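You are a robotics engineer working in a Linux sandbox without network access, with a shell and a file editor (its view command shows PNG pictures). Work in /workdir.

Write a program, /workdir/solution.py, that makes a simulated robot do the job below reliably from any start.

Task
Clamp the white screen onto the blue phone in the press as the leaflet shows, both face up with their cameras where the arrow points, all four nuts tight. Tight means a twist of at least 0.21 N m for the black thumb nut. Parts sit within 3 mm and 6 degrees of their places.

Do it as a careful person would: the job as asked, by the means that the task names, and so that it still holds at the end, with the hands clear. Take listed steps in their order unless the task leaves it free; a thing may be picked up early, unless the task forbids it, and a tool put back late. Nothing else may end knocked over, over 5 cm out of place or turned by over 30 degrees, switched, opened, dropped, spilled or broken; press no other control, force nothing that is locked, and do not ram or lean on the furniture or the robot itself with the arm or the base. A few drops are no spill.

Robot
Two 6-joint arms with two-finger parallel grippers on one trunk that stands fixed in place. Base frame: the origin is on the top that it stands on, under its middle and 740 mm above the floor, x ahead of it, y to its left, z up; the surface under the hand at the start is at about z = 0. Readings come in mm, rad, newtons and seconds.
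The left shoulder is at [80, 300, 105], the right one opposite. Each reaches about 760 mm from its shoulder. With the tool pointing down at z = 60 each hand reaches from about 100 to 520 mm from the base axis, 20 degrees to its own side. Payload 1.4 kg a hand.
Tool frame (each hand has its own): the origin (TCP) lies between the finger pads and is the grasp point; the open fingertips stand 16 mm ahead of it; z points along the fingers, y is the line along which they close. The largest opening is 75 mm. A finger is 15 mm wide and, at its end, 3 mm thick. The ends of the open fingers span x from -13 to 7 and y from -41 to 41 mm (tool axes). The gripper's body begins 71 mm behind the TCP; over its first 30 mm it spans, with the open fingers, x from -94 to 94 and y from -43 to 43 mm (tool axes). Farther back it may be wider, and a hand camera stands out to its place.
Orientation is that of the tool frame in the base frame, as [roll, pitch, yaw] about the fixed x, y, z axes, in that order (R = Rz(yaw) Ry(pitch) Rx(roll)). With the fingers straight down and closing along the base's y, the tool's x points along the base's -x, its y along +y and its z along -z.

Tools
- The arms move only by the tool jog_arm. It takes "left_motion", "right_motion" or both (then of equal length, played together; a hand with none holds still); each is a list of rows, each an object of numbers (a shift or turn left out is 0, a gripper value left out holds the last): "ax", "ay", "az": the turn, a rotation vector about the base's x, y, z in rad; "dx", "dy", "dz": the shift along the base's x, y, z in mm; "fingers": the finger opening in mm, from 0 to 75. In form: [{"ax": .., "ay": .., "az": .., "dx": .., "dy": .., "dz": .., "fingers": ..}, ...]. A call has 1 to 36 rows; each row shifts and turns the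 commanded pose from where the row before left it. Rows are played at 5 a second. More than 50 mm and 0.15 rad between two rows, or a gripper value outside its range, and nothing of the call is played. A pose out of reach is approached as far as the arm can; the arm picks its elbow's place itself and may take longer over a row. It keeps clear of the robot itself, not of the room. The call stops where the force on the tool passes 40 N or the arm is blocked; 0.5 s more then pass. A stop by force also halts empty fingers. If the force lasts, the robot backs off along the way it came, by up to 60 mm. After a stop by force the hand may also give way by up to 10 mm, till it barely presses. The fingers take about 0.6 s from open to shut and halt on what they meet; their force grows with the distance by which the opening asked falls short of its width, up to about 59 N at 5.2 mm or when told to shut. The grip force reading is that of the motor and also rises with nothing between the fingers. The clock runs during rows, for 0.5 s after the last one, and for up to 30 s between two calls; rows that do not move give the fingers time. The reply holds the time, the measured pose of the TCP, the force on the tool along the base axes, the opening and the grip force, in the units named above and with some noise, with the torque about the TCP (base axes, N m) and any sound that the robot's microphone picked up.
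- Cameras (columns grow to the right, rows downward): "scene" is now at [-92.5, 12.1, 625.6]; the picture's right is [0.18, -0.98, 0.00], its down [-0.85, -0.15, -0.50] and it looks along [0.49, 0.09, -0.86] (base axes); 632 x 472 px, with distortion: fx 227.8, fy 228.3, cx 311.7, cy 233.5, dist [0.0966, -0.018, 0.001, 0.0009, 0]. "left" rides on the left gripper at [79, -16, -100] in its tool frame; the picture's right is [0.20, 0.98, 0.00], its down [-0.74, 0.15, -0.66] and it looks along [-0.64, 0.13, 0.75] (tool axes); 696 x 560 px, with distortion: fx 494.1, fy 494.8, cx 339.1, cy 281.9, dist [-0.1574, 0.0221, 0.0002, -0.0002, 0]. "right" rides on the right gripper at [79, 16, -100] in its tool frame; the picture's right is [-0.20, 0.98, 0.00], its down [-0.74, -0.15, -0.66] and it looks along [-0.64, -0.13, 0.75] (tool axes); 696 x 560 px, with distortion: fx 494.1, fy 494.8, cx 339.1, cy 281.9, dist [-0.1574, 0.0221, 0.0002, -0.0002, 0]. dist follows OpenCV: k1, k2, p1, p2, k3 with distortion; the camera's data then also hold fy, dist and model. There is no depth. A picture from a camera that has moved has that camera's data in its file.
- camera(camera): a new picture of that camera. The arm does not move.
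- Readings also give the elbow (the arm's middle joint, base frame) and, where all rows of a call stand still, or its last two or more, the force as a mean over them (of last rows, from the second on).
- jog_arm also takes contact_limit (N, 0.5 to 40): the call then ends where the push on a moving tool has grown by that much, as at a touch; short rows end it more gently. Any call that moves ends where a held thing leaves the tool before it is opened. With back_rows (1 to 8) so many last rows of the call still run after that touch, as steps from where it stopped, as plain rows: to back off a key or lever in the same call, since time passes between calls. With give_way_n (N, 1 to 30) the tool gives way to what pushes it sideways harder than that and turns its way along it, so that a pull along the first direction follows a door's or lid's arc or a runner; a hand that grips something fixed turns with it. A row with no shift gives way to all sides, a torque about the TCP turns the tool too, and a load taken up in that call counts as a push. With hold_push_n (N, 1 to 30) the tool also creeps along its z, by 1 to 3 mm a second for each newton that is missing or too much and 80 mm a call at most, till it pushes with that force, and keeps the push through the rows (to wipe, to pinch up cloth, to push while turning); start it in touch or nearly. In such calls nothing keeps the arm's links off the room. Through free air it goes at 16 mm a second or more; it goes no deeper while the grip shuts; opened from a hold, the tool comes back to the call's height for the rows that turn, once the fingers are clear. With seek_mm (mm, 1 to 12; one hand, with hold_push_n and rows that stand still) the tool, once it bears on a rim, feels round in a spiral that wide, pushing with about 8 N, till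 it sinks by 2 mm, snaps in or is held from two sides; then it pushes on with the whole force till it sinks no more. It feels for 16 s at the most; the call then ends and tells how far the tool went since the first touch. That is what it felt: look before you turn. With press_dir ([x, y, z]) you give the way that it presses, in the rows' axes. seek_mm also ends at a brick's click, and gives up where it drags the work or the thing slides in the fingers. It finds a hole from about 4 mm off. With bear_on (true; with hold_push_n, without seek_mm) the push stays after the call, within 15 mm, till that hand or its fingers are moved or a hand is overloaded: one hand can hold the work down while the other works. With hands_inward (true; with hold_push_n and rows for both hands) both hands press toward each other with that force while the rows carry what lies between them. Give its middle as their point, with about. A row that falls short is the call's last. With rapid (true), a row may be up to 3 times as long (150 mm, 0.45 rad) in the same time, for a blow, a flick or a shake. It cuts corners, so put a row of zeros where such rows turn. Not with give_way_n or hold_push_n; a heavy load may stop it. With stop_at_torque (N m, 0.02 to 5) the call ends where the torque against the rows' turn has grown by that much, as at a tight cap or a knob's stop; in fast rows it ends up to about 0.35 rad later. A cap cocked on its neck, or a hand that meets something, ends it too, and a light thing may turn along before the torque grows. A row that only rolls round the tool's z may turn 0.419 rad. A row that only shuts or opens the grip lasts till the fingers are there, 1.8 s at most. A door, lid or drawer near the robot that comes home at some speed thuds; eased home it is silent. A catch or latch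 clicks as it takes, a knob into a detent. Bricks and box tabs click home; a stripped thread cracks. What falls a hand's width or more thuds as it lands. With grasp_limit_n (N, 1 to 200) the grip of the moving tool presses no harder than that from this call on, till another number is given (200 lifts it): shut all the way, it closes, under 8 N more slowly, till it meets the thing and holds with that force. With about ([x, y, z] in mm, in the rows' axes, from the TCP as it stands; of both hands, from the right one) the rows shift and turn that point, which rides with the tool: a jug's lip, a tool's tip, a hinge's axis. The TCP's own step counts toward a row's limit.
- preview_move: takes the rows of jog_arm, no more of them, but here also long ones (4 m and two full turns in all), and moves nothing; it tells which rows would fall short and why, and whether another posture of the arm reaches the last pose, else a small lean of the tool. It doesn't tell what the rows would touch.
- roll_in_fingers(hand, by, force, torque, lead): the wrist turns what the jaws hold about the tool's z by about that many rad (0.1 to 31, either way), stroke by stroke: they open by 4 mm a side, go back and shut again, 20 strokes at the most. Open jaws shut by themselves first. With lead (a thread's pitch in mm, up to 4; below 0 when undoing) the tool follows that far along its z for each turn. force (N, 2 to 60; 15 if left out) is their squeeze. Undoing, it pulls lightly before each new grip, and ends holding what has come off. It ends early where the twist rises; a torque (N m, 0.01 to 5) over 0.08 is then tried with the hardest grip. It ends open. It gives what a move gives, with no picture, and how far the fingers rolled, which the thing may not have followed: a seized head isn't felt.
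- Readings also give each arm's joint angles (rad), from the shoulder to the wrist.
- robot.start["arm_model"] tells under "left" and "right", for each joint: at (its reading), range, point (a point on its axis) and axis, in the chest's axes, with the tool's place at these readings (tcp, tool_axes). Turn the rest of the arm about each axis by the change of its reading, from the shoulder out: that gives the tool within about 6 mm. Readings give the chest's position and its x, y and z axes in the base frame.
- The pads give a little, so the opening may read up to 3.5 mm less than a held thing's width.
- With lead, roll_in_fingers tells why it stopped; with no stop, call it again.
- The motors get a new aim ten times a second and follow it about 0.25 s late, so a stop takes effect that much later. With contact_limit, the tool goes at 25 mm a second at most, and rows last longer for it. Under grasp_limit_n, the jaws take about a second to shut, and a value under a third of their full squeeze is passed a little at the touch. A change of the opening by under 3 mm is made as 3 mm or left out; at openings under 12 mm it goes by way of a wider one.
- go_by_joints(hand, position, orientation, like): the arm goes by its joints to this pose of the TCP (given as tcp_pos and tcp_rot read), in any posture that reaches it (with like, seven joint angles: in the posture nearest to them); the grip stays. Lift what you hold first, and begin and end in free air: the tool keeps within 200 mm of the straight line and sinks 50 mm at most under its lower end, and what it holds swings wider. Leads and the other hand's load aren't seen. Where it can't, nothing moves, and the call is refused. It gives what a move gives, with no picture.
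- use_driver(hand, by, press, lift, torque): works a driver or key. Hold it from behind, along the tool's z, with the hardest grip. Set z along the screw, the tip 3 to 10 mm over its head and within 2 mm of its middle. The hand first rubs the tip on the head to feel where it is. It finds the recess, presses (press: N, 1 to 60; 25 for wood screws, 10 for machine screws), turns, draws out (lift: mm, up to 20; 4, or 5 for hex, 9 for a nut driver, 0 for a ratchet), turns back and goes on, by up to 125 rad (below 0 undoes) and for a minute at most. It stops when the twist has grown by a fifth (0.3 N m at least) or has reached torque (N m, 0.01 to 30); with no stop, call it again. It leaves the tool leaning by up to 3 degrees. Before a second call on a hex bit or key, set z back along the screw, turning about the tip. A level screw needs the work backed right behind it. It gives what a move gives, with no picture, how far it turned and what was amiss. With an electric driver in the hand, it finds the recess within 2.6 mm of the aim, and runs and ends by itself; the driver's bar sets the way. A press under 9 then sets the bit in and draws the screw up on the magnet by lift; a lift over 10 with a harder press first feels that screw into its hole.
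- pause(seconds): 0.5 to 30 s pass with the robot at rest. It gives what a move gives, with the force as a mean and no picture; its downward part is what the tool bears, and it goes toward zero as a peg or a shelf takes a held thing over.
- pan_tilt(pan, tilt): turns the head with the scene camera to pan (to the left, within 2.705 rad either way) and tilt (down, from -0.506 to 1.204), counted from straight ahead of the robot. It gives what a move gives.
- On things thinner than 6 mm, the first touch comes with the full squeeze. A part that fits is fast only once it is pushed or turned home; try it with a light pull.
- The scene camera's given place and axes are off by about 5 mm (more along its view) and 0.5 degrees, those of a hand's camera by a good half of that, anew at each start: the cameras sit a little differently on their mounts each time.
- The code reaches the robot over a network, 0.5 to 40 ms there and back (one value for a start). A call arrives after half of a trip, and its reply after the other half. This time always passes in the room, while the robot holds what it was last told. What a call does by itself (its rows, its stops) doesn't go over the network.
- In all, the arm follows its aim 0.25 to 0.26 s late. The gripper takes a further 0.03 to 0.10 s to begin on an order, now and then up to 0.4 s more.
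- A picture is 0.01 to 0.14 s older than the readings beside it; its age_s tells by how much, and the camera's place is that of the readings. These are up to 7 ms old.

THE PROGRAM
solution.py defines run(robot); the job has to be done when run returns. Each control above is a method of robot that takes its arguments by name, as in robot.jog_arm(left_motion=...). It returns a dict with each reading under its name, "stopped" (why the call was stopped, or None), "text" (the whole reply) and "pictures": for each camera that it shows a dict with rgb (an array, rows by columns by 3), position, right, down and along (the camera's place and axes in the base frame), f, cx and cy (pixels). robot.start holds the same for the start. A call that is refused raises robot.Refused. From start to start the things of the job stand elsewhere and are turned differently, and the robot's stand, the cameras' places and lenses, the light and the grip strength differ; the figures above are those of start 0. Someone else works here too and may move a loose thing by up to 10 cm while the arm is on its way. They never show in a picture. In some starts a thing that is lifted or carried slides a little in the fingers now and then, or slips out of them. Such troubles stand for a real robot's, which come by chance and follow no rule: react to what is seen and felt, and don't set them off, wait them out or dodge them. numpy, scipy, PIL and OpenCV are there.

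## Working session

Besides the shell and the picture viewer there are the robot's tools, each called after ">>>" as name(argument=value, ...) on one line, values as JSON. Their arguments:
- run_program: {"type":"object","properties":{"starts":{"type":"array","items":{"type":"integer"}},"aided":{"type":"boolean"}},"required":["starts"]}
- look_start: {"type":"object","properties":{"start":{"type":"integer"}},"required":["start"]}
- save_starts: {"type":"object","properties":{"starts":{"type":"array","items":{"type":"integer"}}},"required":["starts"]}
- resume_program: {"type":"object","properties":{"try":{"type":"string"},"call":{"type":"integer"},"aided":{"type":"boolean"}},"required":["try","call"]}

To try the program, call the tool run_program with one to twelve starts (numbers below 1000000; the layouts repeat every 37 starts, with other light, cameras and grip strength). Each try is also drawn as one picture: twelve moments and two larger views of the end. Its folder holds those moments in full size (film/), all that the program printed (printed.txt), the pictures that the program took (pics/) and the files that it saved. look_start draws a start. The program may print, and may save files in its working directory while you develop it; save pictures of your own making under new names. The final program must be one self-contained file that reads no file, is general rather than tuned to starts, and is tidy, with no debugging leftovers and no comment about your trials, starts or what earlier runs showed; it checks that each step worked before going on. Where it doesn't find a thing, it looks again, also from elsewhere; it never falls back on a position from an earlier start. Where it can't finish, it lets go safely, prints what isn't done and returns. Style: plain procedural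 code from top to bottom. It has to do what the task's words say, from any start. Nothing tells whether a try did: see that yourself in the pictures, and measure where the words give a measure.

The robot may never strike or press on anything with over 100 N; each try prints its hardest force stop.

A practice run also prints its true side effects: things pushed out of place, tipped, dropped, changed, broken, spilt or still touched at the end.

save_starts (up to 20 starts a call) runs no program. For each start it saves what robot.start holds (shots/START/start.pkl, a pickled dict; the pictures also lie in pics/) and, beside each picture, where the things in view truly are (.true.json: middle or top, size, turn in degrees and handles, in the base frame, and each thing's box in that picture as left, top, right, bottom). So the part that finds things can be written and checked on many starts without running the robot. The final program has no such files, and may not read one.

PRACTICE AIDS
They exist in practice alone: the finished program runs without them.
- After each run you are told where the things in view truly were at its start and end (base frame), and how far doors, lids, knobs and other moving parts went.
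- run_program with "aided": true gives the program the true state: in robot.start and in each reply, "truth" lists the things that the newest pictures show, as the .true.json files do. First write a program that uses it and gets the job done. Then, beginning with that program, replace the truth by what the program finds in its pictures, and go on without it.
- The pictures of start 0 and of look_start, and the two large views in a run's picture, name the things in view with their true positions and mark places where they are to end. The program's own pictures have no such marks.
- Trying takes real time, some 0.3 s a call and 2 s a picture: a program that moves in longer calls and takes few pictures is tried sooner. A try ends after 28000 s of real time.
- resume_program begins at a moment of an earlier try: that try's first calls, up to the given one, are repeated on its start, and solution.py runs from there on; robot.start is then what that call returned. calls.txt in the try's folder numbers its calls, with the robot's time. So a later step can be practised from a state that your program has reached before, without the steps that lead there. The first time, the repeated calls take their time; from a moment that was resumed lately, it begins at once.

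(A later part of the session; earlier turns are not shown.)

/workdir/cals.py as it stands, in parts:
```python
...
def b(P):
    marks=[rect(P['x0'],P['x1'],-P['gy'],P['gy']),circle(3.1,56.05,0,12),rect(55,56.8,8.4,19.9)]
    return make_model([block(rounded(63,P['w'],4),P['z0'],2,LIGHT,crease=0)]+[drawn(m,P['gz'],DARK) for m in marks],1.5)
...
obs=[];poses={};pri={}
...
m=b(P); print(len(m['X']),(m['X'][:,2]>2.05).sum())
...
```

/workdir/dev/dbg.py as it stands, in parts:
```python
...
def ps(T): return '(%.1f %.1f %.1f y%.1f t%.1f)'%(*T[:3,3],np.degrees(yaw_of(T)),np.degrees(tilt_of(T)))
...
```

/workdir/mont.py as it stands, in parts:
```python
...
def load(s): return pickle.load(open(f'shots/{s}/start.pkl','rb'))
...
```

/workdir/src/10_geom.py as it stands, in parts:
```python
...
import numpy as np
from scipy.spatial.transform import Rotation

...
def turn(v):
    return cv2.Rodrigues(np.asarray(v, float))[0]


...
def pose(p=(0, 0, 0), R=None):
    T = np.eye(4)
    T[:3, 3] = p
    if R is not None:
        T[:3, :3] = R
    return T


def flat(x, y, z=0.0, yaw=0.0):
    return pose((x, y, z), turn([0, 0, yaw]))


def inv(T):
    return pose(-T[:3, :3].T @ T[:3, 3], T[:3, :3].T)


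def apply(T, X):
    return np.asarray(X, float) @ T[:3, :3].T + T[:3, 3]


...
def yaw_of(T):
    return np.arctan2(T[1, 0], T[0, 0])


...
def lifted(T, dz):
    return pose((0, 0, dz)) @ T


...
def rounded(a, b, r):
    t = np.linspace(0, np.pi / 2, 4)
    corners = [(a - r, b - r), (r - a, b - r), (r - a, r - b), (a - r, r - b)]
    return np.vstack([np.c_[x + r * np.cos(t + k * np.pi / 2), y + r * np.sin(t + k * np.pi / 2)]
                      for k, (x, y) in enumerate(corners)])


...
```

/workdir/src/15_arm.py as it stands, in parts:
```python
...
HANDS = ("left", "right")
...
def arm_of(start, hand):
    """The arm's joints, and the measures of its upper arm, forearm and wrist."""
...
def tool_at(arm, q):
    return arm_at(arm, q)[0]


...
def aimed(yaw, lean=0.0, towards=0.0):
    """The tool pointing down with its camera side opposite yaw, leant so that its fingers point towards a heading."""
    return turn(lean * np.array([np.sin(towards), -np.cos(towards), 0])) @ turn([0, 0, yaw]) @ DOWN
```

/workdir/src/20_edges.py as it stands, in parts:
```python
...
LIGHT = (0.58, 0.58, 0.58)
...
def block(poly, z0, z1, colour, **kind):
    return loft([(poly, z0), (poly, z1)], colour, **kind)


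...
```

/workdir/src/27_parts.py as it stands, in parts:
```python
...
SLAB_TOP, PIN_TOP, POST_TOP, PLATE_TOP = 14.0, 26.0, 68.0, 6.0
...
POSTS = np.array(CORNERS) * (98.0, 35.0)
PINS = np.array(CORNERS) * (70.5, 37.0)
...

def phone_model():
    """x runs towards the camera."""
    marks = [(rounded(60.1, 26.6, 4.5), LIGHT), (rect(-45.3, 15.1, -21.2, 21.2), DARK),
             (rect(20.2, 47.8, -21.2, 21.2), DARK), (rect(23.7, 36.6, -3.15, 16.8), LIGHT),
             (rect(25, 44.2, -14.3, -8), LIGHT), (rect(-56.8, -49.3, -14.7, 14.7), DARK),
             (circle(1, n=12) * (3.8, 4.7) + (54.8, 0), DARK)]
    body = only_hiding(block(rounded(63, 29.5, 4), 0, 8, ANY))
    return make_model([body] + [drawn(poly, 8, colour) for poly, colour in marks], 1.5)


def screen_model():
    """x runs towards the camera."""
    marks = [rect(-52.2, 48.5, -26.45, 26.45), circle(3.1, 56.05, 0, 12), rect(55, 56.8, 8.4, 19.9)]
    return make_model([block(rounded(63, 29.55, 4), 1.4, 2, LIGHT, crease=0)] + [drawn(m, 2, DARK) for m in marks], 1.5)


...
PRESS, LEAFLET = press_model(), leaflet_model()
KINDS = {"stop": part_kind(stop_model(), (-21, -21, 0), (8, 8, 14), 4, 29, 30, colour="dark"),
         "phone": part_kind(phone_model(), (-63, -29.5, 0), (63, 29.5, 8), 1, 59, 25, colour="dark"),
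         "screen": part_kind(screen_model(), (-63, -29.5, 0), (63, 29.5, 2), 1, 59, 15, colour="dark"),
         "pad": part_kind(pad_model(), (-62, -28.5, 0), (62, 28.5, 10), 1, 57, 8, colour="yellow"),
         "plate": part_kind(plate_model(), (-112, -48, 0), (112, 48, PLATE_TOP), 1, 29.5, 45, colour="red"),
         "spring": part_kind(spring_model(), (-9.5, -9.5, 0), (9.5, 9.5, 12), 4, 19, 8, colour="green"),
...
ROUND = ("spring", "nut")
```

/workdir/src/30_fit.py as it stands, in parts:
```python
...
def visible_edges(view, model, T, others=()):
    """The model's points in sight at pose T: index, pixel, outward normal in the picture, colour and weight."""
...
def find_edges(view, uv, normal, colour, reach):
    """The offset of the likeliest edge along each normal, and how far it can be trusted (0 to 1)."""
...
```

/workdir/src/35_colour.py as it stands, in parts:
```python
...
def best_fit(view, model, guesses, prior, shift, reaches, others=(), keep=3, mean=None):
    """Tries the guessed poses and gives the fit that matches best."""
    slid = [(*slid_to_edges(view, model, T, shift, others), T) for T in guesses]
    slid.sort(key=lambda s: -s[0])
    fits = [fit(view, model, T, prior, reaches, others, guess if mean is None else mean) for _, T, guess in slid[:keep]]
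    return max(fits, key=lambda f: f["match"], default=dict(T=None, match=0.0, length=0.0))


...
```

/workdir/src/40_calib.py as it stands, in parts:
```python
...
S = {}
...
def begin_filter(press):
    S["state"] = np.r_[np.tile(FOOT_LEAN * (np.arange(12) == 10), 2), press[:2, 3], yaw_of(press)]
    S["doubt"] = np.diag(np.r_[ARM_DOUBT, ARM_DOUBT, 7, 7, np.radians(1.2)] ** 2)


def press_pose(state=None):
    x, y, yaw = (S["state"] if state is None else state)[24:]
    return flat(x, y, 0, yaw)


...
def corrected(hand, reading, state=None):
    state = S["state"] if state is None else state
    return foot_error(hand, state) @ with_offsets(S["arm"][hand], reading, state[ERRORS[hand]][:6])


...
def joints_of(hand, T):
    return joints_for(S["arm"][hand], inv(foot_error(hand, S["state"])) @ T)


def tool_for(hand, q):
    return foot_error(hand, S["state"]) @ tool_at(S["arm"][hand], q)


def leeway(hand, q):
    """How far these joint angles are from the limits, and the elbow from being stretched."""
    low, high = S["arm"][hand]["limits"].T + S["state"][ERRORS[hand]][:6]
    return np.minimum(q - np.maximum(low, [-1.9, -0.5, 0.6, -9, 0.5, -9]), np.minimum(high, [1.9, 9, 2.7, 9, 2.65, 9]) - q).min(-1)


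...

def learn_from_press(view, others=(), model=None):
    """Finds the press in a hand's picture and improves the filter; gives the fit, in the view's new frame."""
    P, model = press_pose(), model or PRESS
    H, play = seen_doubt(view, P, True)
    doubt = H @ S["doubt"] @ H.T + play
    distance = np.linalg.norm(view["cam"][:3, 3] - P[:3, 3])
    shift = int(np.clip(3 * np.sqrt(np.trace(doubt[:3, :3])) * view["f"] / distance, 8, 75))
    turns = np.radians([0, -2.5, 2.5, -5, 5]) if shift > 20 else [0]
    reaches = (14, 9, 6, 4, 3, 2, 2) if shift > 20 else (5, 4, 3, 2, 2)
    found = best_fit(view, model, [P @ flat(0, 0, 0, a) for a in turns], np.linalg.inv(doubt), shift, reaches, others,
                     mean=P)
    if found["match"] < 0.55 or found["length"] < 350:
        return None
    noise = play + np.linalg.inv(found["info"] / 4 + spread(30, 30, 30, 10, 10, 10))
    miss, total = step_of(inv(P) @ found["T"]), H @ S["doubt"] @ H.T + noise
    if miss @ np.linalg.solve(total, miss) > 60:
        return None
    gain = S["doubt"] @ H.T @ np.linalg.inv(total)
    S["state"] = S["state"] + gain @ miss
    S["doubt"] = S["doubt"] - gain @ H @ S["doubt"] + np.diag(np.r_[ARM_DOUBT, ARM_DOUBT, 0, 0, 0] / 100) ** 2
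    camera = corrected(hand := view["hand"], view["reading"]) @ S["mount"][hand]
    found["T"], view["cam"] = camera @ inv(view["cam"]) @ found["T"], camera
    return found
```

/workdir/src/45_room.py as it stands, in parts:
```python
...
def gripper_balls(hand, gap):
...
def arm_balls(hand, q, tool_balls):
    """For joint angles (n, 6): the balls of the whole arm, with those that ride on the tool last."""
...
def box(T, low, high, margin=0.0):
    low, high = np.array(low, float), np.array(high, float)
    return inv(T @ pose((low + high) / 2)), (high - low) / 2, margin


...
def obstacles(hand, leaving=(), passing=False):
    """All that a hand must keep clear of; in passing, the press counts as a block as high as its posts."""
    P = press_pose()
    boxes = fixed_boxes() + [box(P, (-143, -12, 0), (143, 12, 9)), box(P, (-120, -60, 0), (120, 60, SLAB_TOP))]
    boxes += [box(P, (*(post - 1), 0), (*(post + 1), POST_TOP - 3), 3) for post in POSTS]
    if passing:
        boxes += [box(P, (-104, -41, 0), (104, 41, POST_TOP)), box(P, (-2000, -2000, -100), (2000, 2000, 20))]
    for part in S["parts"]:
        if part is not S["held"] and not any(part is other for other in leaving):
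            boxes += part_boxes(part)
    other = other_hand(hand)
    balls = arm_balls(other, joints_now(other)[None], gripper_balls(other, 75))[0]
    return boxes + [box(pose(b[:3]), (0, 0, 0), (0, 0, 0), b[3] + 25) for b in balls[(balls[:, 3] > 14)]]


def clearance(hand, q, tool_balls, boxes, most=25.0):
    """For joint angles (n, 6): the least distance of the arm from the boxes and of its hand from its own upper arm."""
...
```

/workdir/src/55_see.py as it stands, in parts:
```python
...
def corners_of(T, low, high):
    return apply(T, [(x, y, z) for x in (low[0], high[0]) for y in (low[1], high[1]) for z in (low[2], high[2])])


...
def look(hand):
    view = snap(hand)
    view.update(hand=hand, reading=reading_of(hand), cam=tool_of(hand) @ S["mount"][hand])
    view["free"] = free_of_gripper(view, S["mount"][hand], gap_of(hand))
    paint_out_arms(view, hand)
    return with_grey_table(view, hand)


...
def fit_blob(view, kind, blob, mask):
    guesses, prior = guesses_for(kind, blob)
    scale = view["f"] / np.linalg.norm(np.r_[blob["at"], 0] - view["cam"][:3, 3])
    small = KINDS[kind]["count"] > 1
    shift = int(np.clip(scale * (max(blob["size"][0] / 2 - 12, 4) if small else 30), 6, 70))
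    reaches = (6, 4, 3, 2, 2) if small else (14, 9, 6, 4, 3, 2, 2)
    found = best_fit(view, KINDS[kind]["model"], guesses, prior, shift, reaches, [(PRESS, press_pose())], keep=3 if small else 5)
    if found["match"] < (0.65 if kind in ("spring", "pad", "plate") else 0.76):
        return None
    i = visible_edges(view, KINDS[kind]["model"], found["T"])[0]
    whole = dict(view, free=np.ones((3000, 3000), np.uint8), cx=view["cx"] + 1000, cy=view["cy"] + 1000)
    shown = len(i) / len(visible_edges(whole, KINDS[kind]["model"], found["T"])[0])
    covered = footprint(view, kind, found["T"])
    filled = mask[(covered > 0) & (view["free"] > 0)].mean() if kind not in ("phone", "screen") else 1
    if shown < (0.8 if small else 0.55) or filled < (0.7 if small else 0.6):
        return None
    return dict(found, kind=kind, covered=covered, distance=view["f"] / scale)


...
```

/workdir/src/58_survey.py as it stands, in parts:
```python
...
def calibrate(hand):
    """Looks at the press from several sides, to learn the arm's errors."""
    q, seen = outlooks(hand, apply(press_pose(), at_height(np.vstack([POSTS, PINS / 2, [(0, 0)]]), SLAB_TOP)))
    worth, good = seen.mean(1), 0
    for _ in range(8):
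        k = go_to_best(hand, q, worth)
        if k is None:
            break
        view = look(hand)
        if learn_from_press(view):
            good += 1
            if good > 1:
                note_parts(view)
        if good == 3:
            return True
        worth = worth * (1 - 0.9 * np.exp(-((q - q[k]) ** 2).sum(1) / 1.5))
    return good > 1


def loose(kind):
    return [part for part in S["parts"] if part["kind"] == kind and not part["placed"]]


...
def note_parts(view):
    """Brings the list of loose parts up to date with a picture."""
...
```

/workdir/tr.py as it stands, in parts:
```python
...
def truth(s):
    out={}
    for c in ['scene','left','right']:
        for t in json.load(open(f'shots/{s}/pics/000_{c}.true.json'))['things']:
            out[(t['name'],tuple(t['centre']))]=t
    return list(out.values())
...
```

```bash
cd /workdir && cat >> cals.py <<'E'
o=obs[6]; i,uv,nm,c,w=visible_edges(o[0],m,poses[o[1]],o[3]); off,tr=find_edges(o[0],uv,nm,c,2); k=m['X'][i,2]>2.05
print(w[k][:5],tr[k][:5],c[k][:2],nm[k][:2],np.isnan(nm).any()); print(np.abs(b({**P,'x0':-52.19})['X']-m['X']).max())
E
python3 cals.py | tail -4; python3 -c "
import cv2;im=cv2.imread('v/s.png');cv2.imwrite('v/s.png',im[:1040])"
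```

```text
466 234 | 368 181 | 297 153 | 235 110 | 264 137 | 414 225 | 474 234 | 392 207 | 450 228 | [0.36 0.36 0.36 0.36 0.36] [1. 1. 1. 1. 1.] [[-0.58 -0.58 -0.58]
 [-0.58 -0.58 -0.58]] [[ 0.35 -0.94]
 [ 0.35 -0.94]] False
0.010000000000012221
```

View /workdir/v/s.png

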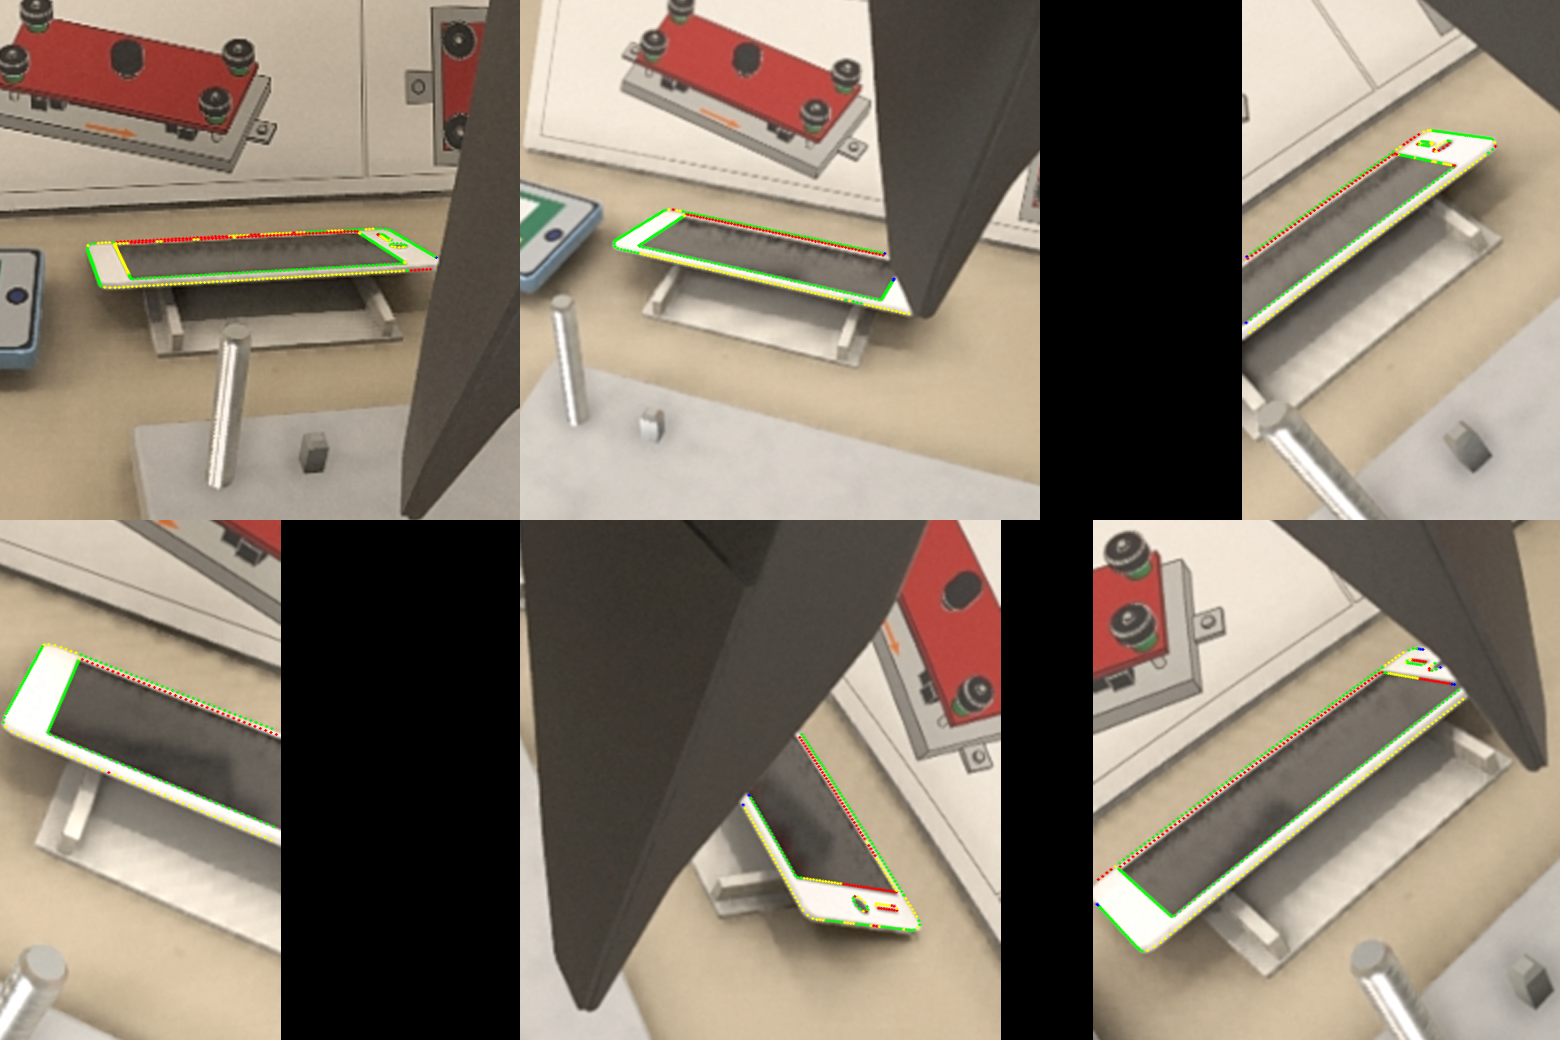

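```bash
cd /workdir && python3 - <<'E'
p='/workdir/src/27_parts.py'; s=open(p).read()
s=s.replace("block(rounded(63, 29.55, 4), 1.4, 2, LIGHT","block(rounded(63, 29.55, 4), 0.4, 2, LIGHT")
s=s.replace("\n\n\n\ndef phone","\n\n\ndef phone")
open(p,'w').write(s)
p='/workdir/src/55_see.py'; s=open(p).read()
s=s.replace('(0.65 if kind in ("spring", "pad", "plate") else 0.76)','(0.76 if kind in ("stop", "nut", "phone") else 0.7)')
open(p,'w').write(s)
p='/workdir/src/40_calib.py'; s=open(p).read()
s=s.replace('''def learn_from_press(view, others=(), model=None):''','''def learn_from_press(view, others=()):''')
s=s.replace('''    P, model = press_pose(), model or PRESS
''','''    P = press_pose()
''').replace("best_fit(view, model, [P @","best_fit(view, PRESS, [P @")
s=s.replace('''    camera = corrected(hand := view["hand"], view["reading"]) @ S["mount"][hand]
''','''    S["leaflet"] = press_pose() @ inv(P) @ S["leaflet"]
    for part in S["parts"]:
        part["T"] = press_pose() @ inv(P) @ part["T"]
    camera = corrected(view["hand"], view["reading"]) @ S["mount"][view["hand"]]
''')
open(p,'w').write(s)
p='/workdir/src/58_survey.py'; s=open(p).read()
s=s.replace('''        view = look(hand)
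        if learn_from_press(view):
            good += 1
            if good > 1:
                note_parts(view)
        if good == 3:
''','''        good += learn_from_press(look(hand)) is not None
        if good == 3:
''')
open(p,'w').write(s)
E
cat > src/60_plan.py <<'E'

# ---------------------------------------------------------------- choosing grips
# A grip is the tool's pose in the part's frame. Goals are poses of a part in the base frame.

NEVER = 1e6
PAD_POINT = np.array([-1.5, 0, 11])
LEANS = (0, 0.13, 0.26, 0.39, 0.52, 0.62, 0.7, -0.13, -0.26, -0.39, -0.5)
TIP_HEIGHT = {"phone": 2.0, "screen": -3.0, "plate": 15.0}


def slots_of(kind):
    """The places of the parts of a kind, in the press's frame."""
    if kind == "stop":
        return [flat(*pin, SLAB_TOP, -k * np.pi / 2) for k, pin in enumerate(PINS)]
    if kind in ROUND:
        return [flat(*post, 40 if kind == "spring" else POST_TOP) for post in POSTS]
    return [flat(0, 0, {"phone": SLAB_TOP, "screen": 22, "pad": 24, "plate": 34}[kind])]


def alike(kind, goal):
    """All poses that are as good as this one."""
    count = 24 if kind in ROUND else 2 if kind in ("pad", "plate") else 1
    return np.array([goal @ flat(0, 0, 0, a) for a in np.arange(count) * 2 * np.pi / count])


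def tips_of(gap):
    return np.array([(x, side * (gap / 2 + y), 16.1) for side in (1, -1) for x in (-6.6, 5.8) for y in (0, 2.8)])


def tool_on(part, seat):
    """The tool's pose on a part for a seat: the point between the pads, and the tool's yaw, lean and roll."""
    kind, T = part["kind"], part["T"]
    x, y, yaw, lean, roll = seat
    R = turn([0, 0, yaw_of(T)]) @ turn([roll, 0, 0]) @ aimed(yaw, lean, yaw)
    tool = pose(apply(T, (x, y, KINDS[kind]["high"][2] / 2)) - R @ PAD_POINT, R)
    tips = tips_of(KINDS[kind]["width"])
    on_part = apply(inv(T) @ tool, tips)[:, 2].reshape(2, 4).min(1).max()
    tool = tool @ pose((0, 0, (on_part - TIP_HEIGHT.get(kind, 2.5)) / np.cos(lean))) if kind in ("phone", "screen") else \
        lifted(tool, TIP_HEIGHT.get(kind, 2.5) - on_part)
    floor = T[2, 3] - height_of(part) + (0 if kind == "screen" else 2.5)
    return lifted(tool, max(0, floor - apply(tool, tips)[:, 2].min()))


def height_of(part):
    """How high the part's origin is above what its lowest corner rests on."""
    kind = KINDS[part["kind"]]
    lowest = corners_of(part["T"], kind["low"] + (1, 1, 0), kind["high"] - (1, 1, 0))[:, 2].min()
    return part["T"][2, 3] - (lowest if lowest < 5.5 else lowest - 11)


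def seats_for(part):
    """The ways to take a part, and what speaks against each."""
    kind, slope = part["kind"], np.arcsin(part["T"][2, 1])
    rolls, leans = [0.0], LEANS + ((0.78, 0.85) if kind == "plate" else ())
    if kind == "stop":
        spots = [(-2, -6.5, 0), (-2, -6.5, np.pi), (-6.5, -2, np.pi / 2), (-6.5, -2, -np.pi / 2)]
    elif kind in ROUND or kind == "plate":
        spots = [(0, 0, a) for a in np.arange(24) * np.pi / 12]
    else:
        spots = [(x, 0, a) for x in (0, -14, 14) for a in (0, np.pi)]
    if kind in ("phone", "screen") and abs(slope) > 0.07:
        rolls = [slope, 0.7 * slope] if kind == "phone" else [0.07 * np.sign(slope)]
    seats = np.array([(*spot, lean, roll) for spot in spots for lean in leans for roll in rolls])
    off_middle = np.abs(seats[:, 0]) / 20 * (kind != "stop")
    return seats, 3 * np.abs(seats[:, 3]) + 4 * seats[:, 3] ** 4 + off_middle + 10 * np.abs(seats[:, 4] - rolls[0])


def cost_of(hand, tools, heights, gap, boxes):
    """What speaks against having the tool at these poses, and at these heights above them."""
    q = joints_of(hand, np.array([lifted(tools, h) for h in heights]))
    room = leeway(hand, q).min(0)
    cost, good = np.full(len(tools), NEVER), np.flatnonzero(room > 0.05)
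    if len(good):
        clear = clearance(hand, q[:, good].reshape(-1, 6), gripper_balls(hand, gap), boxes, 8).reshape(len(heights), -1).min(0)
        cost[good] = np.where(clear > 0.5, 6 * np.maximum(0.35 - room[good], 0) + (8 - clear) ** 2 / 14, NEVER)
    return cost


def hover_height(kind, goal):
    return max(POST_TOP + 12 - goal[2, 3], 14) if goal[2, 3] > 5 else 35


def set_down_as(part, goal, grip):
    """The part's pose at a goal; one that sits aslant in the fingers comes down on its lower edge."""
    slant = np.arcsin(grip[2, 1]) * np.sign(grip[1, 1])
    if part["kind"] != "screen" or abs(slant) < 0.09:
        return goal
    edge = pose((0, 29 * np.sign(slant), 0))
    return goal @ edge @ pose((0, 0, 0), turn([-(slant - 0.07 * np.sign(slant)), 0, 0])) @ inv(edge)


def best_goal(hand, part, grip, goal, boxes):
    """For a part held by this grip: the cost of the best of the alike goals, and that goal."""
    goals = alike(part["kind"], goal)
    tools = np.array([set_down_as(part, T, grip) for T in goals]) @ grip
    high = hover_height(part["kind"], goal)
    cost = cost_of(hand, tools, (1.5, high / 3, high), KINDS[part["kind"]]["width"] + 6, boxes)
    if part["kind"] == "nut" and goal[2, 3] > 5 and cost.min() < NEVER:
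        cost += stroke_cost(hand, tools)
    return cost.min(), goals[np.argmin(cost)]


def stroke_cost(hand, tools):
    """What speaks against screwing with the tool at these poses round a nut."""
    share = (leeway(hand, joints_of(hand, tools)) > 0.1).mean()
    return 12 * max(0.55 - share, 0) if share > 0.25 else NEVER


def pick_options(hand, part):
    """The seats with which a hand can take a part: cost, seat and opening, the best first."""
    seats, dislike = seats_for(part)
    tools, boxes = np.array([tool_on(part, seat) for seat in seats]), obstacles(hand, [part])
    gaps = np.minimum(KINDS[part["kind"]]["width"] + np.array([16, 10, 6]), 75)
    costs = np.array([cost_of(hand, tools, (0, 14, 40), gap, boxes) + extra for gap, extra in zip(gaps, (0, 0.8, 2.5))])
    cost = costs.min(0) + dislike
    for failed_hand, failed in part.get("failed", []):
        cost += 3 * (failed_hand == hand) * np.exp(-np.linalg.norm((tools - failed)[:, :3, :3], axis=(1, 2)) * 3
                                                  - np.linalg.norm((tools - failed)[:, :3, 3], axis=1) / 15)
    return [(cost[k], seats[k], gaps[np.argmin(costs[:, k])]) for k in np.argsort(cost) if cost[k] < NEVER]


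def direct_plan(part, goal, options=None):
    """The best way to take a part to a goal in one grip."""
    best = dict(cost=NEVER)
    for hand in HANDS:
        boxes, tried = obstacles(hand, [part]), set()
        for cost, seat, gap in options[hand] if options else pick_options(hand, part):
            cost += 0.3 * S["parked"][hand]
            if cost < best["cost"] and not (part["kind"] in ROUND and seat[3] in tried):
                tried.add(seat[3])
                cost += best_goal(hand, part, inv(part["T"]) @ tool_on(part, seat), goal, boxes)[0]
                if cost < best["cost"]:
                    best = dict(cost=cost, hand=hand, seat=seat, gap=gap, goal=goal, part=part)
    return best


def free_spots(part):
    """Poses in which a part may lie on the bench with room all round, the handiest first."""
    kind, draw = KINDS[part["kind"]], np.random.default_rng(0)
    spots = np.array([flat(x, y, 0, a) for x, y, a in draw.uniform((110, -480, -np.pi), (520, 480, np.pi), (3000, 3))])
    outline = [(x, y, 4) for x in np.linspace(kind["low"][0], kind["high"][0], 2 + int(kind["high"][0] / 12))
               for y in np.linspace(kind["low"][1], kind["high"][1], 2 + int(kind["high"][1] / 12))]
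    X = np.array(outline) @ np.swapaxes(spots[:, :3, :3], 1, 2) + spots[:, None, :3, 3]
    room = np.full(len(spots), 40.0)
    for into, half, margin in obstacles(HANDS[0], [part]) + [box(T, (-100, -75, -20), (100, 75, 20)) for T in S["stands"]]:
        room = np.minimum(room, np.linalg.norm(np.maximum(np.abs(apply(into, X)) - half, 0), axis=-1).min(1) - margin)
    far = np.linalg.norm(spots[:, :3, 3] - (press_pose()[:3, 3] + part["T"][:3, 3]) / 2, axis=1)
    return spots[room > 12][np.argsort((far - 6 * room)[room > 12])]


def relay_plan(part, goal):
    """The best way to lay a part down where it can be taken better."""
    best, found = dict(cost=NEVER), 0
    options = {hand: pick_options(hand, part) for hand in HANDS}
    for spot in free_spots(part)[:250]:
        first = direct_plan(part, spot, options)
        if first["cost"] < min(best["cost"], NEVER):
            kept, part["T"] = part["T"], spot
            first["cost"] += direct_plan(part, goal)["cost"]
            part["T"] = kept
            found += first["cost"] < NEVER
            best = min(best, first, key=lambda plan: plan["cost"])
        if found == 8:
            break
    return best


def plan_for(kind):
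    """Which loose part of a kind goes next, to which slot, and how."""
    parts = loose(kind)
    taken = [part["slot"] for part in S["parts"] if part["kind"] == kind and part["placed"]]
    slots = [k for k in range(KINDS[kind]["count"]) if k not in taken]
    goals = [press_pose() @ slots_of(kind)[k] for k in slots]
    plans = []
    for part in parts:
        options = {hand: pick_options(hand, part) for hand in HANDS}
        plans.append([direct_plan(part, goal, options) for goal in goals])
    costs = np.array([[min(plan["cost"], 20) for plan in row] for row in plans])
    pairs = sorted(zip(*linear_sum_assignment(costs)), key=lambda pair: costs[pair])
    for i, j in pairs:
        plan = plans[i][j]
        if plan["cost"] > 9 and (kind != "screen" or plan["cost"] >= NEVER):
            relay = relay_plan(parts[i], goals[j])
            if relay["cost"] < min(plan["cost"] - 2, NEVER - 3):
                return dict(relay, slot=None)
        if plan["cost"] < NEVER:
            return dict(plan, slot=slots[j])
    return None
E
sed -i 's/^from scipy.spatial.transform import Rotation/from scipy.optimize import linear_sum_assignment\nfrom scipy.spatial.transform import Rotation/' src/10_geom.py
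cat > tplan.py <<'E'
from dv import *
from tr import truth
import mont
P=pickle.load(open('press.pkl','rb')); LF=pickle.load(open('leaf.pkl','rb'))
NAME={'corner stop':'stop','blue phone body':'phone','white screen':'screen','yellow foam pad':'pad','red press plate':'plate','rubber spring':'spring','black thumb nut':'nut'}
def world(s,sign=1):
    st=mont.load(s); S.clear(); S.update(arm={h:arm_of(st,h) for h in HANDS},parts=[],held=None,parked=dict(left=True,right=True),reply={},stands=[])
    begin_filter(P[s]); S['leaflet']=flat(*LF[s][:2,3],0,yaw_of(LF[s]))
    for h in HANDS:
        T=tool_at(S['arm'][h],np.array([-0.1,-0.25,1.9,0.9,np.pi/2,0])); S['reply'].update({h+'_tcp_pos':T[:3,3],h+'_tcp_rot':Rotation.from_matrix(T[:3,:3]).as_euler('xyz'),h+'_finger_gap':75})
    for t in truth(s):
        if t['name'] not in NAME: continue
        k=NAME[t['name']]; K=KINDS[k]; R=turn([0,0,np.radians(t['yaw'])]); a=np.radians(t['tilt'])
        if t['tilt']: R=R@turn([0,a,0] if t['tilt']<8 else [sign*a,0,0])
        T=pose(t['centre'],R)@pose(-(K['low']+K['high'])/2-(0,0,14*(k=='plate')))
        if not t['tilt'] and T[2,3]<2: T[2,3]=0
        if any(np.linalg.norm(p['T'][:3,3]-T[:3,3])<5 for p in S['parts']): continue
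        S['parts'].append(dict(kind=k,T=T,placed=False))
        if k in('phone','screen'): S['stands'].append(flat(*T[:2,3],0,yaw_of(P[s])))
def sim(s,sign=1):
    world(s,sign); out=[]
    for k in KINDS:
        o=[]
        for n in range(9):
            if not loose(k): break
            p=plan_for(k)
            if p is None: o.append('FAIL%s'%[q['T'][:2,3].round().tolist() for q in loose(k)]); [S['parts'].remove(q) if 0 else q.update(placed=True,slot=9) for q in loose(k)]; break
            o.append('%s%s%.0f'%(p['hand'][0],'~' if p['slot'] is None else '',p['cost'])+('/%.1f'%p['seat'][3] if abs(p['seat'][3])>0.3 else ''))
            p['part'].update(T=p['goal'],placed=p['slot'] is not None,slot=p['slot'])
        out.append(k[:3]+':'+','.join(o))
    return ' '.join(out)
if __name__=='__main__':
    for s in map(int,sys.argv[1:]):
        t=time.time(); print(s,sim(s,1 if s%2 else -1),'%.0fs'%(time.time()-t),flush=True)
E
(timeout 550 python3 tplan.py $(seq 0 2 36) > /tmp/a.txt 2>&1 & timeout 550 python3 tplan.py $(seq 1 2 35) > /tmp/b.txt 2>&1; wait); cat /tmp/a.txt /tmp/b.txt | sort -n | cut -c1-220
```

```text
0 sto:l2,l2,r2/0.4,FAIL[[550.0, 247.0]] pho:l2 scr:l3 pad:l2 pla:r1 spr:l2,r2,r2,r2/0.4 nut:r1,r1,l1,l1 5s
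1 sto:r2,r2,r2,r3/-0.5 pho:l2/0.4 scr:r4/0.4 pad:l4 pla:r1 spr:r2,r2,l2,r2 nut:r0,r1,l1 4s
2 sto:l2,r2,l2/0.4,l4 pho:l3 scr:l3 pad:l3 pla:r1 spr:r2,r2,r2/0.4 nut:l1,r1,r1 3s
3 sto:l2,r2,r2,r3 pho:l2 scr:l8 pad:l2 pla:r1 spr:r2,r2,r2,r2/0.4 nut:r1,l1,r1,l1 4s
4 sto:r2,r2,r5/0.6,l7/0.6 pho:l3/0.4 scr:l4/0.4 pad:FAIL[[13.0, 162.0]] pla:r2/0.5 spr:r2,r2,r2,r3/0.4 nut:r1,r1,r1,r2 5s
5 sto:l2,l2,l2,FAIL[[574.0, 372.0]] pho:l1 scr:l3 pad:l3 pla:r2/0.5 spr:l2,l2,r2,l2/0.4 nut:l0,l1,l1,l1 5s
6 sto:l2,l2,r2,l3 pho:l3 scr:l3 pad:l2 pla:r2 spr:l2,l2,r2,r2 nut:l0,r1,r1,l2/0.4 4s
7 sto:l2,l2,l4/0.5 pho:l2 scr:FAIL[[421.0, 165.0]] pad:l1 pla:r2/0.4 spr:l2,r2,l2,l2/0.4 nut:l1,l1,l1,l2/0.5 5s
8 sto:r2,r2,l4,r5 pho:l2 scr:l4/0.4 pad:l4 pla:r1 spr:r2,r2,l2,r2 nut:r1,r1,r1 4s
9 sto:r2,r2,l3,l4/-0.4 pho:l2/0.4 scr:FAIL[[419.0, -46.0]] pad:l2/0.4 pla:r1 spr:r2,r2,r2,r2 nut:r1,r1 4s
10 sto:r2,r3,r3,l3 pho:l3/0.4 scr:l3 pad:r1 pla:r4/0.8 spr:r2,r2 nut:r1,r1,r1,r2 3s
11 sto:l2,l2 pho:l2 scr:l3 pad:l1 pla:r2/0.4 spr:l2,l2,r2,r2 nut:l1,r1,r2,l3 4s
12 sto:r2,r2,r2,r3 pho:r4/0.6 scr:FAIL[[428.0, -14.0]] pad:l2/0.4 pla:r1 spr:r2,r2,r2 nut:r1,r1,r1 5s
13 sto:r2/0.4,l3,l5/0.4,l5/-0.4 pho:l3 scr:r13/0.7 pad:l2/0.4 pla:r1 spr:r2,r2 nut:r0,r1,r1,r2 3s
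14 sto:r2,l2,r2,FAIL[[13.0, 181.0]] pho:l3/0.4 scr:l5/0.4 pad:r3/0.5 pla:FAIL[[720.0, -244.0]] spr:r1,r1,r2/0.4,r2/0.5 nut:r1,r1,r1,r2/0.4 5s
15 sto:l2,r3/0.5,l4,l5/-0.5 pho:l3/0.4 scr:FAIL[[422.0, -9.0]] pad:l2/0.4 pla:r1 spr:r2,l2,r2,r3/0.4 nut:r1,r1,r1,l1 5s
16 sto:r2,r2,r3,r6/0.5 pho:l2/0.4 scr:r4/0.4 pad:l3/0.4 pla:r1 spr:r2,r2,l2 nut:r0,r1 3s
17 sto:r2,r2,l2/0.4,l3/0.5 pho:r2 scr:r3 pad:l4/0.6 pla:r1 spr:r2,r2,r2,r3/-0.4 nut:r0,r1,r1,r1 3s
18 sto:l2,r2,l3/0.4,l3 pho:l3 scr:l4 pad:l2 pla:r1 spr:r2,l2,r2,r2/0.4 nut:l1,r1,r2 4s
19 sto:r2,r2,r2,r5/-0.4 pho:r1 scr:FAIL[[394.0, 1.0]] pad:r2/0.4 pla:r3/0.6 spr:r2,r2,r2 nut:r1,r1,r2/0.5,FAIL[[708.0, -402.0]] 5s
20 sto:r2,l2,r2,r7/0.4 pho:l4/0.4 scr:FAIL[[381.0, 2.0]] pad:l~2,r1 pla:r2/0.5 spr:r2,r2,r2,FAIL[[675.0, -133.0]] nut:r1,r1,r1,r2/0.4 7s
21 sto:r2,l2,l2,l3/0.5 pho:l2/0.4 scr:r3 pad:l2 pla:r1 spr:r2,l2,r3 nut:r1,l1,r2 3s
22 sto:l2,l2,l2,l2 pho:l2 scr:l5 pad:l1 pla:r2/0.4 spr:l2,l2,r2,l3/0.5 nut:l0,l1,r1,l2/0.5 4s
23 sto:r2,r2,r2,r2 pho:l4/0.6 scr:r6 pad:l4/0.6 pla:r1 spr:r2,r2,r2,r2 nut:r0,r1,r1 3s
24 sto:r2,r3,l3/0.5,r3/0.5 pho:r2 scr:r4 pad:r1 pla:r1 spr:r2,r2,r2 nut:r0,r1,r1 3s
25 sto:r2,r2,l3/0.5,l~6,r2 pho:l2/0.4 scr:FAIL[[426.0, 7.0]] pad:l2/0.4 pla:r1 spr:r2,r3,FAIL[[399.0, -171.0]] nut:r0,r1,r1,r2 6s
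26 sto:r2,r2,r2,r2 pho:r3/0.5 scr:r7/0.4 pad:l4/0.6 pla:r1 spr:r2,r2,r2 nut:r1,r1,r1,r2 3s
27 sto:l2,r2,l3/0.4,r3/-0.4 pho:l3/0.4 scr:FAIL[[429.0, -37.0]] pad:l2/0.4 pla:r2/0.4 spr:r2,r2,r2 nut:r0,r1,l1,l1 5s
28 sto:r2,l2,l2,r3/0.5 pho:l2 scr:l4/0.4 pad:l2 pla:r1 spr:r2,r2,r2,r2 nut:r1,r1 3s
29 sto:l3,r3,l3 pho:l2 scr:l8 pad:l1 pla:r2 spr:l2,l2,r2 nut:l0,r1,r1 3s
30 sto:l2,r2/0.4,l3 pho:l2 scr:l3 pad:l2 pla:r1 spr:l2,l2,r2,r2 nut:l1,r1,r1 4s
31 sto:l2,l3,l4 pho:l2 scr:l3 pad:l3 pla:r2/0.5 spr:l2,l2,l2,r2 nut:l0,l1,r1,r2 4s
32 sto:r2,r2,l3,l3/0.5 pho:l3/0.4 scr:r4/0.4 pad:l2/0.4 pla:r2/0.4 spr:r2,r2,r5,FAIL[[398.0, -110.0]] nut:r0,r1,l1,l1 6s
33 sto:l2,l2,l2/0.4,l3 pho:l3 scr:l4 pad:l2 pla:r2/0.5 spr:l2,l2,r2,FAIL[[637.0, -112.0]] nut:l1,l1,r1,l2 5s
34 sto:l2,l2,l2,l3/0.5 pho:l2 scr:l9 pad:l2 pla:r2/0.4 spr:r2,r2,l3/0.5,r4/0.7 nut:l0,l1,l1,r2 4s
35 sto:r2,l2,r3,r3 pho:l2/0.4 scr:r5 pad:l3 pla:r1 spr:r2,l2,r2,r4 nut:r1,r1,r2,r7 4s
36 sto:l2,r2,l2/0.4 pho:l2 scr:l3 pad:l2 pla:r1 spr:l2,l2,r2,r3 nut:l1,r1,l1,r1 4s
```

```bash
cd /workdir && cat > t20.py <<'E'
from tplan import *
world(19); a=S['arm']['right']; print(a['lengths'],a['bend'],a['wrist'],a['shoulder'])
for lean in (0,0.3,0.5,0.6,0.7,0.75,0.8,0.85,0.9,1.0,1.1):
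    o=[]
    for lim in (0.65,0.45,0.3,0.2):
        best=0
        for r in range(400,800,2):
            p=dict(kind='nut',T=flat(80+r,-300)); T=tool_on(p,(0,0,0,lean,0)); q=joints_of('right',T)
            if np.linalg.norm(tool_for('right',q)[:3,3]-T[:3,3])<0.5 and q[2]>lim: best=r; qq=q
        o.append(best)
    b=gripper_balls('right',40); z=apply(T,b[:,:3])[:,2]-b[:,3]
    print(lean,o,qq,'cam clear %.1f'%z[9],'links',(lambda B:(B[:12,2]-B[:12,3]).min().round())(arm_balls('right',qq[None],b)[0]))
E
python3 t20.py; ls runs/009_start0/film | head -20; ls runs/011_start10/film | head -20
```

```text
[264.01 252.24  73.98] [-0.   -0.24 -0.  ] [ -44.02   -0.05 -166.32] (array([  60., -300.,  105.]), np.float64(20.00023559880026))
0 [436, 444, 448, 448] [-0.    1.23  0.35  1.58  1.57 -0.  ] cam clear 103.6 links 85.0
0.3 [512, 520, 522, 524] [-0.    1.28  0.24  1.34  1.57 -0.  ] cam clear 74.0 links 81.0
0.5 [564, 572, 576, 576] [-0.    1.25  0.35  1.06  1.57 -0.  ] cam clear 49.4 links 84.0
0.6 [590, 600, 602, 602] [-0.    1.26  0.36  0.94  1.57 -0.  ] cam clear 35.9 links 83.0
0.7 [616, 624, 628, 628] [-0.    1.29  0.34  0.83  1.57 -0.  ] cam clear 21.9 links 80.0
0.75 [628, 638, 640, 640] [-0.    1.29  0.36  0.75  1.57 -0.  ] cam clear 14.7 links 80.0
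0.8 [642, 650, 652, 652] [-0.    1.3   0.37  0.68  1.57 -0.  ] cam clear 7.4 links 79.0
0.85 [652, 660, 664, 664] [-0.    1.33  0.36  0.63  1.57 -0.  ] cam clear 0.1 links 78.0
0.9 [664, 672, 674, 676] [-0.    1.37  0.29  0.59  1.57 -0.  ] cam clear -7.3 links 74.0
1.0 [686, 694, 696, 696] [-0.    1.37  0.38  0.41  1.57 -0.  ] cam clear -22.2 links 75.0
1.1 [704, 712, 714, 716] [-0.    1.45  0.28  0.32  1.57 -0.  ] cam clear -37.1 links 68.0
00_0s.png
01_17s.png
02_30s.png
03_47s.png
04_59s.png
05_77s.png
06_92s.png
07_109s.png
08_125s.png
09_148s.png
10_168s.png
11_191s.png
00_0s.png
01_5s.png
02_12s.png
03_19s.png
04_28s.png
05_34s.png
06_51s.png
07_57s.png
08_64s.png
09_74s.png
10_80s.png
11_80s.png
```

```bash
cd /workdir && sed -i 's/np.maximum(low, \[-1.9, -0.5, 0.6, -9, 0.5, -9\])/np.maximum(low, [-2.4, -0.7, 0.38, -9, 0.5, -9])/; s/np.minimum(high, \[1.9, 9, 2.7, 9, 2.65, 9\])/np.minimum(high, [2.4, 9, 2.8, 9, 2.65, 9])/' src/40_calib.py && sed -i 's/LEANS = (0, 0.13, 0.26, 0.39, 0.52, 0.62, 0.7, -0.13/LEANS = (0, 0.13, 0.26, 0.39, 0.52, 0.62, 0.7, 0.77, -0.13/; s/((0.78, 0.85) if kind/((0.85,) if kind/' src/60_plan.py && cat > t21.py <<'E'
from tplan import *
def why(part,goal=None):
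    for h in HANDS:
        seats,_=seats_for(part); tools=np.array([tool_on(part,s) for s in seats]); boxes=obstacles(h,[part])
        q=joints_of(h,np.array([lifted(tools,z) for z in (0,14,40)])); ok=np.flatnonzero(leeway(h,q).min(0)>0.05)
        if not len(ok): print('  ',h,'unreachable'); continue
        b=gripper_balls(h,KINDS[part['kind']]['width']+6)
        C=np.array([clearance(h,q[:,ok].reshape(-1,6),b,[x],99).reshape(3,-1).min(0) for x in boxes]); k=C.min(0).argmax(); j=C[:,k].argmin()
        own=clearance(h,q[:,ok[k]],b,[],99).min()
        print('  ',h,len(ok),'best',seats[ok[k]],'clear %.1f own %.1f'%(C[j,k],own),'box',j,inv(boxes[j][0])[:3,3].round(),boxes[j][1], 'opts',len(pick_options(h,part)))
if __name__=='__main__':
  for s,k,at in ((0,'stop',(550,247)),(4,'pad',(13,162)),(5,'stop',(574,372)),(14,'stop',(13,181)),(14,'plate',(720,-244)),(19,'nut',(708,-402)),(20,'spring',(675,-133)),(33,'spring',(637,-112)),(25,'spring',(399,-171)),(32,'spring',(398,-110)),(7,'screen',(421,165)),(9,'screen',(419,-46)),(12,'screen',(428,-14))):
    world(s,1 if s%2 else -1); p=min(loose(k),key=lambda p:np.linalg.norm(p['T'][:2,3]-at)); print(s,k,ps(inv(press_pose())@p['T'])); why(p)
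E
python3 t21.py
```

```text
0 stop (-223.8 221.0 0.0 y-99.0 t0.0)
   left 6 best [-2.   -6.5   3.14  0.77  0.  ] clear -13.0 own 99.0 box 3 [648.  -1.  94.] [210. 149.  85.] opts 0
   right unreachable
4 pad (-434.2 -58.3 0.0 y170.7 t0.0)
   left 29 best [-14.     0.     3.14   0.39   0.  ] clear 17.5 own 75.3 box 6 [ 60. 300.   6.] [ 36. 100.   6.] opts 4
   right 21 best [-14.     0.     0.     0.77   0.  ] clear -19.3 own 99.0 box 4 [-22.   0. 400.] [ 47.5  25.  400. ] opts 0
5 stop (-242.5 242.5 0.0 y-97.7 t0.0)
   left 7 best [-2.   -6.5   3.14  0.77  0.  ] clear -24.0 own 99.0 box 3 [667. 132.  94.] [210. 149.  85.] opts 0
   right unreachable
14 stop (-449.7 -61.1 0.0 y-80.4 t0.0)
   left 17 best [-6.5  -2.    1.57 -0.5   0.  ] clear -5.3 own 51.1 box 6 [ 60. 300.   6.] [ 36. 100.   6.] opts 0
   right 12 best [-6.5  -2.   -1.57  0.77  0.  ] clear -11.2 own 99.0 box 4 [-22.   0. 400.] [ 47.5  25.  400. ] opts 0
14 plate (348.3 146.1 0.0 y82.6 t0.0)
   left unreachable
   right 2 best [0.   0.   5.76 0.85 0.  ] clear 23.6 own 99.0 box 33 [ 599. -206.    4.] [3.8 3.8 4.1] opts 2
19 nut (448.2 30.8 0.0 y77.2 t0.0)
   left unreachable
   right unreachable
20 spring (230.6 212.2 0.0 y-33.8 t0.0)
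   left unreachable
   right 4 best [0.   0.   2.09 0.77 0.  ] clear 6.0 own 99.0 box 31 [ 600. -309.    3.] [112.  48.   3.] opts 1
33 spring (244.0 309.1 0.0 y-43.3 t0.0)
   left unreachable
   right 13 best [0.   0.   3.14 0.77 0.  ] clear -5.6 own 99.0 box 3 [651. 144.  94.] [210. 149.  85.] opts 0
25 spring (96.5 64.9 0.0 y-49.0 t0.0)
   left 24 best [0.   0.   2.09 0.62 0.  ] clear -5.7 own 99.0 box 11 [334. -74.   7.] [120.  60.   7.] opts 0
   right 160 best [0.   0.   2.36 0.   0.  ] clear -4.2 own 99.0 box 11 [334. -74.   7.] [120.  60.   7.] opts 0
32 spring (33.9 63.1 0.0 y-61.0 t0.0)
   left 49 best [0.   0.   2.62 0.52 0.  ] clear -5.3 own 99.0 box 11 [335. -75.   7.] [120.  60.   7.] opts 0
   right 157 best [0.   0.   2.62 0.26 0.  ] clear -4.9 own 99.0 box 11 [335. -75.   7.] [120.  60.   7.] opts 0
7 screen (-43.6 92.3 9.0 y6.8 t14.0)
   left 51 best [14.    0.    0.   -0.39  0.07] clear -3.1 own 99.0 box 11 [328. 124.   7.] [120.  60.   7.] opts 0
   right 8 best [14.    0.    3.14  0.62  0.07] clear -2.8 own 99.0 box 11 [328. 124.   7.] [120.  60.   7.] opts 0
9 screen (-31.5 84.6 8.0 y3.1 t16.0)
   left 19 best [14.    0.    0.    0.26  0.07] clear -7.4 own 99.0 box 11 [335. -77.   7.] [120.  60.   7.] opts 0
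   right 37 best [-14.     0.     3.14   0.26   0.07] clear -7.4 own 99.0 box 11 [335. -77.   7.] [120.  60.   7.] opts 0
12 screen (-68.6 93.2 10.1 y1.3 t20.0)
   left 17 best [14.    0.    0.    0.52 -0.07] clear -2.9 own 99.0 box 11 [333. -80.   7.] [120.  60.   7.] opts 0
   right 20 best [14.    0.    3.14  0.39 -0.07] clear -2.8 own 99.0 box 11 [333. -80.   7.] [120.  60.   7.] opts 0
```

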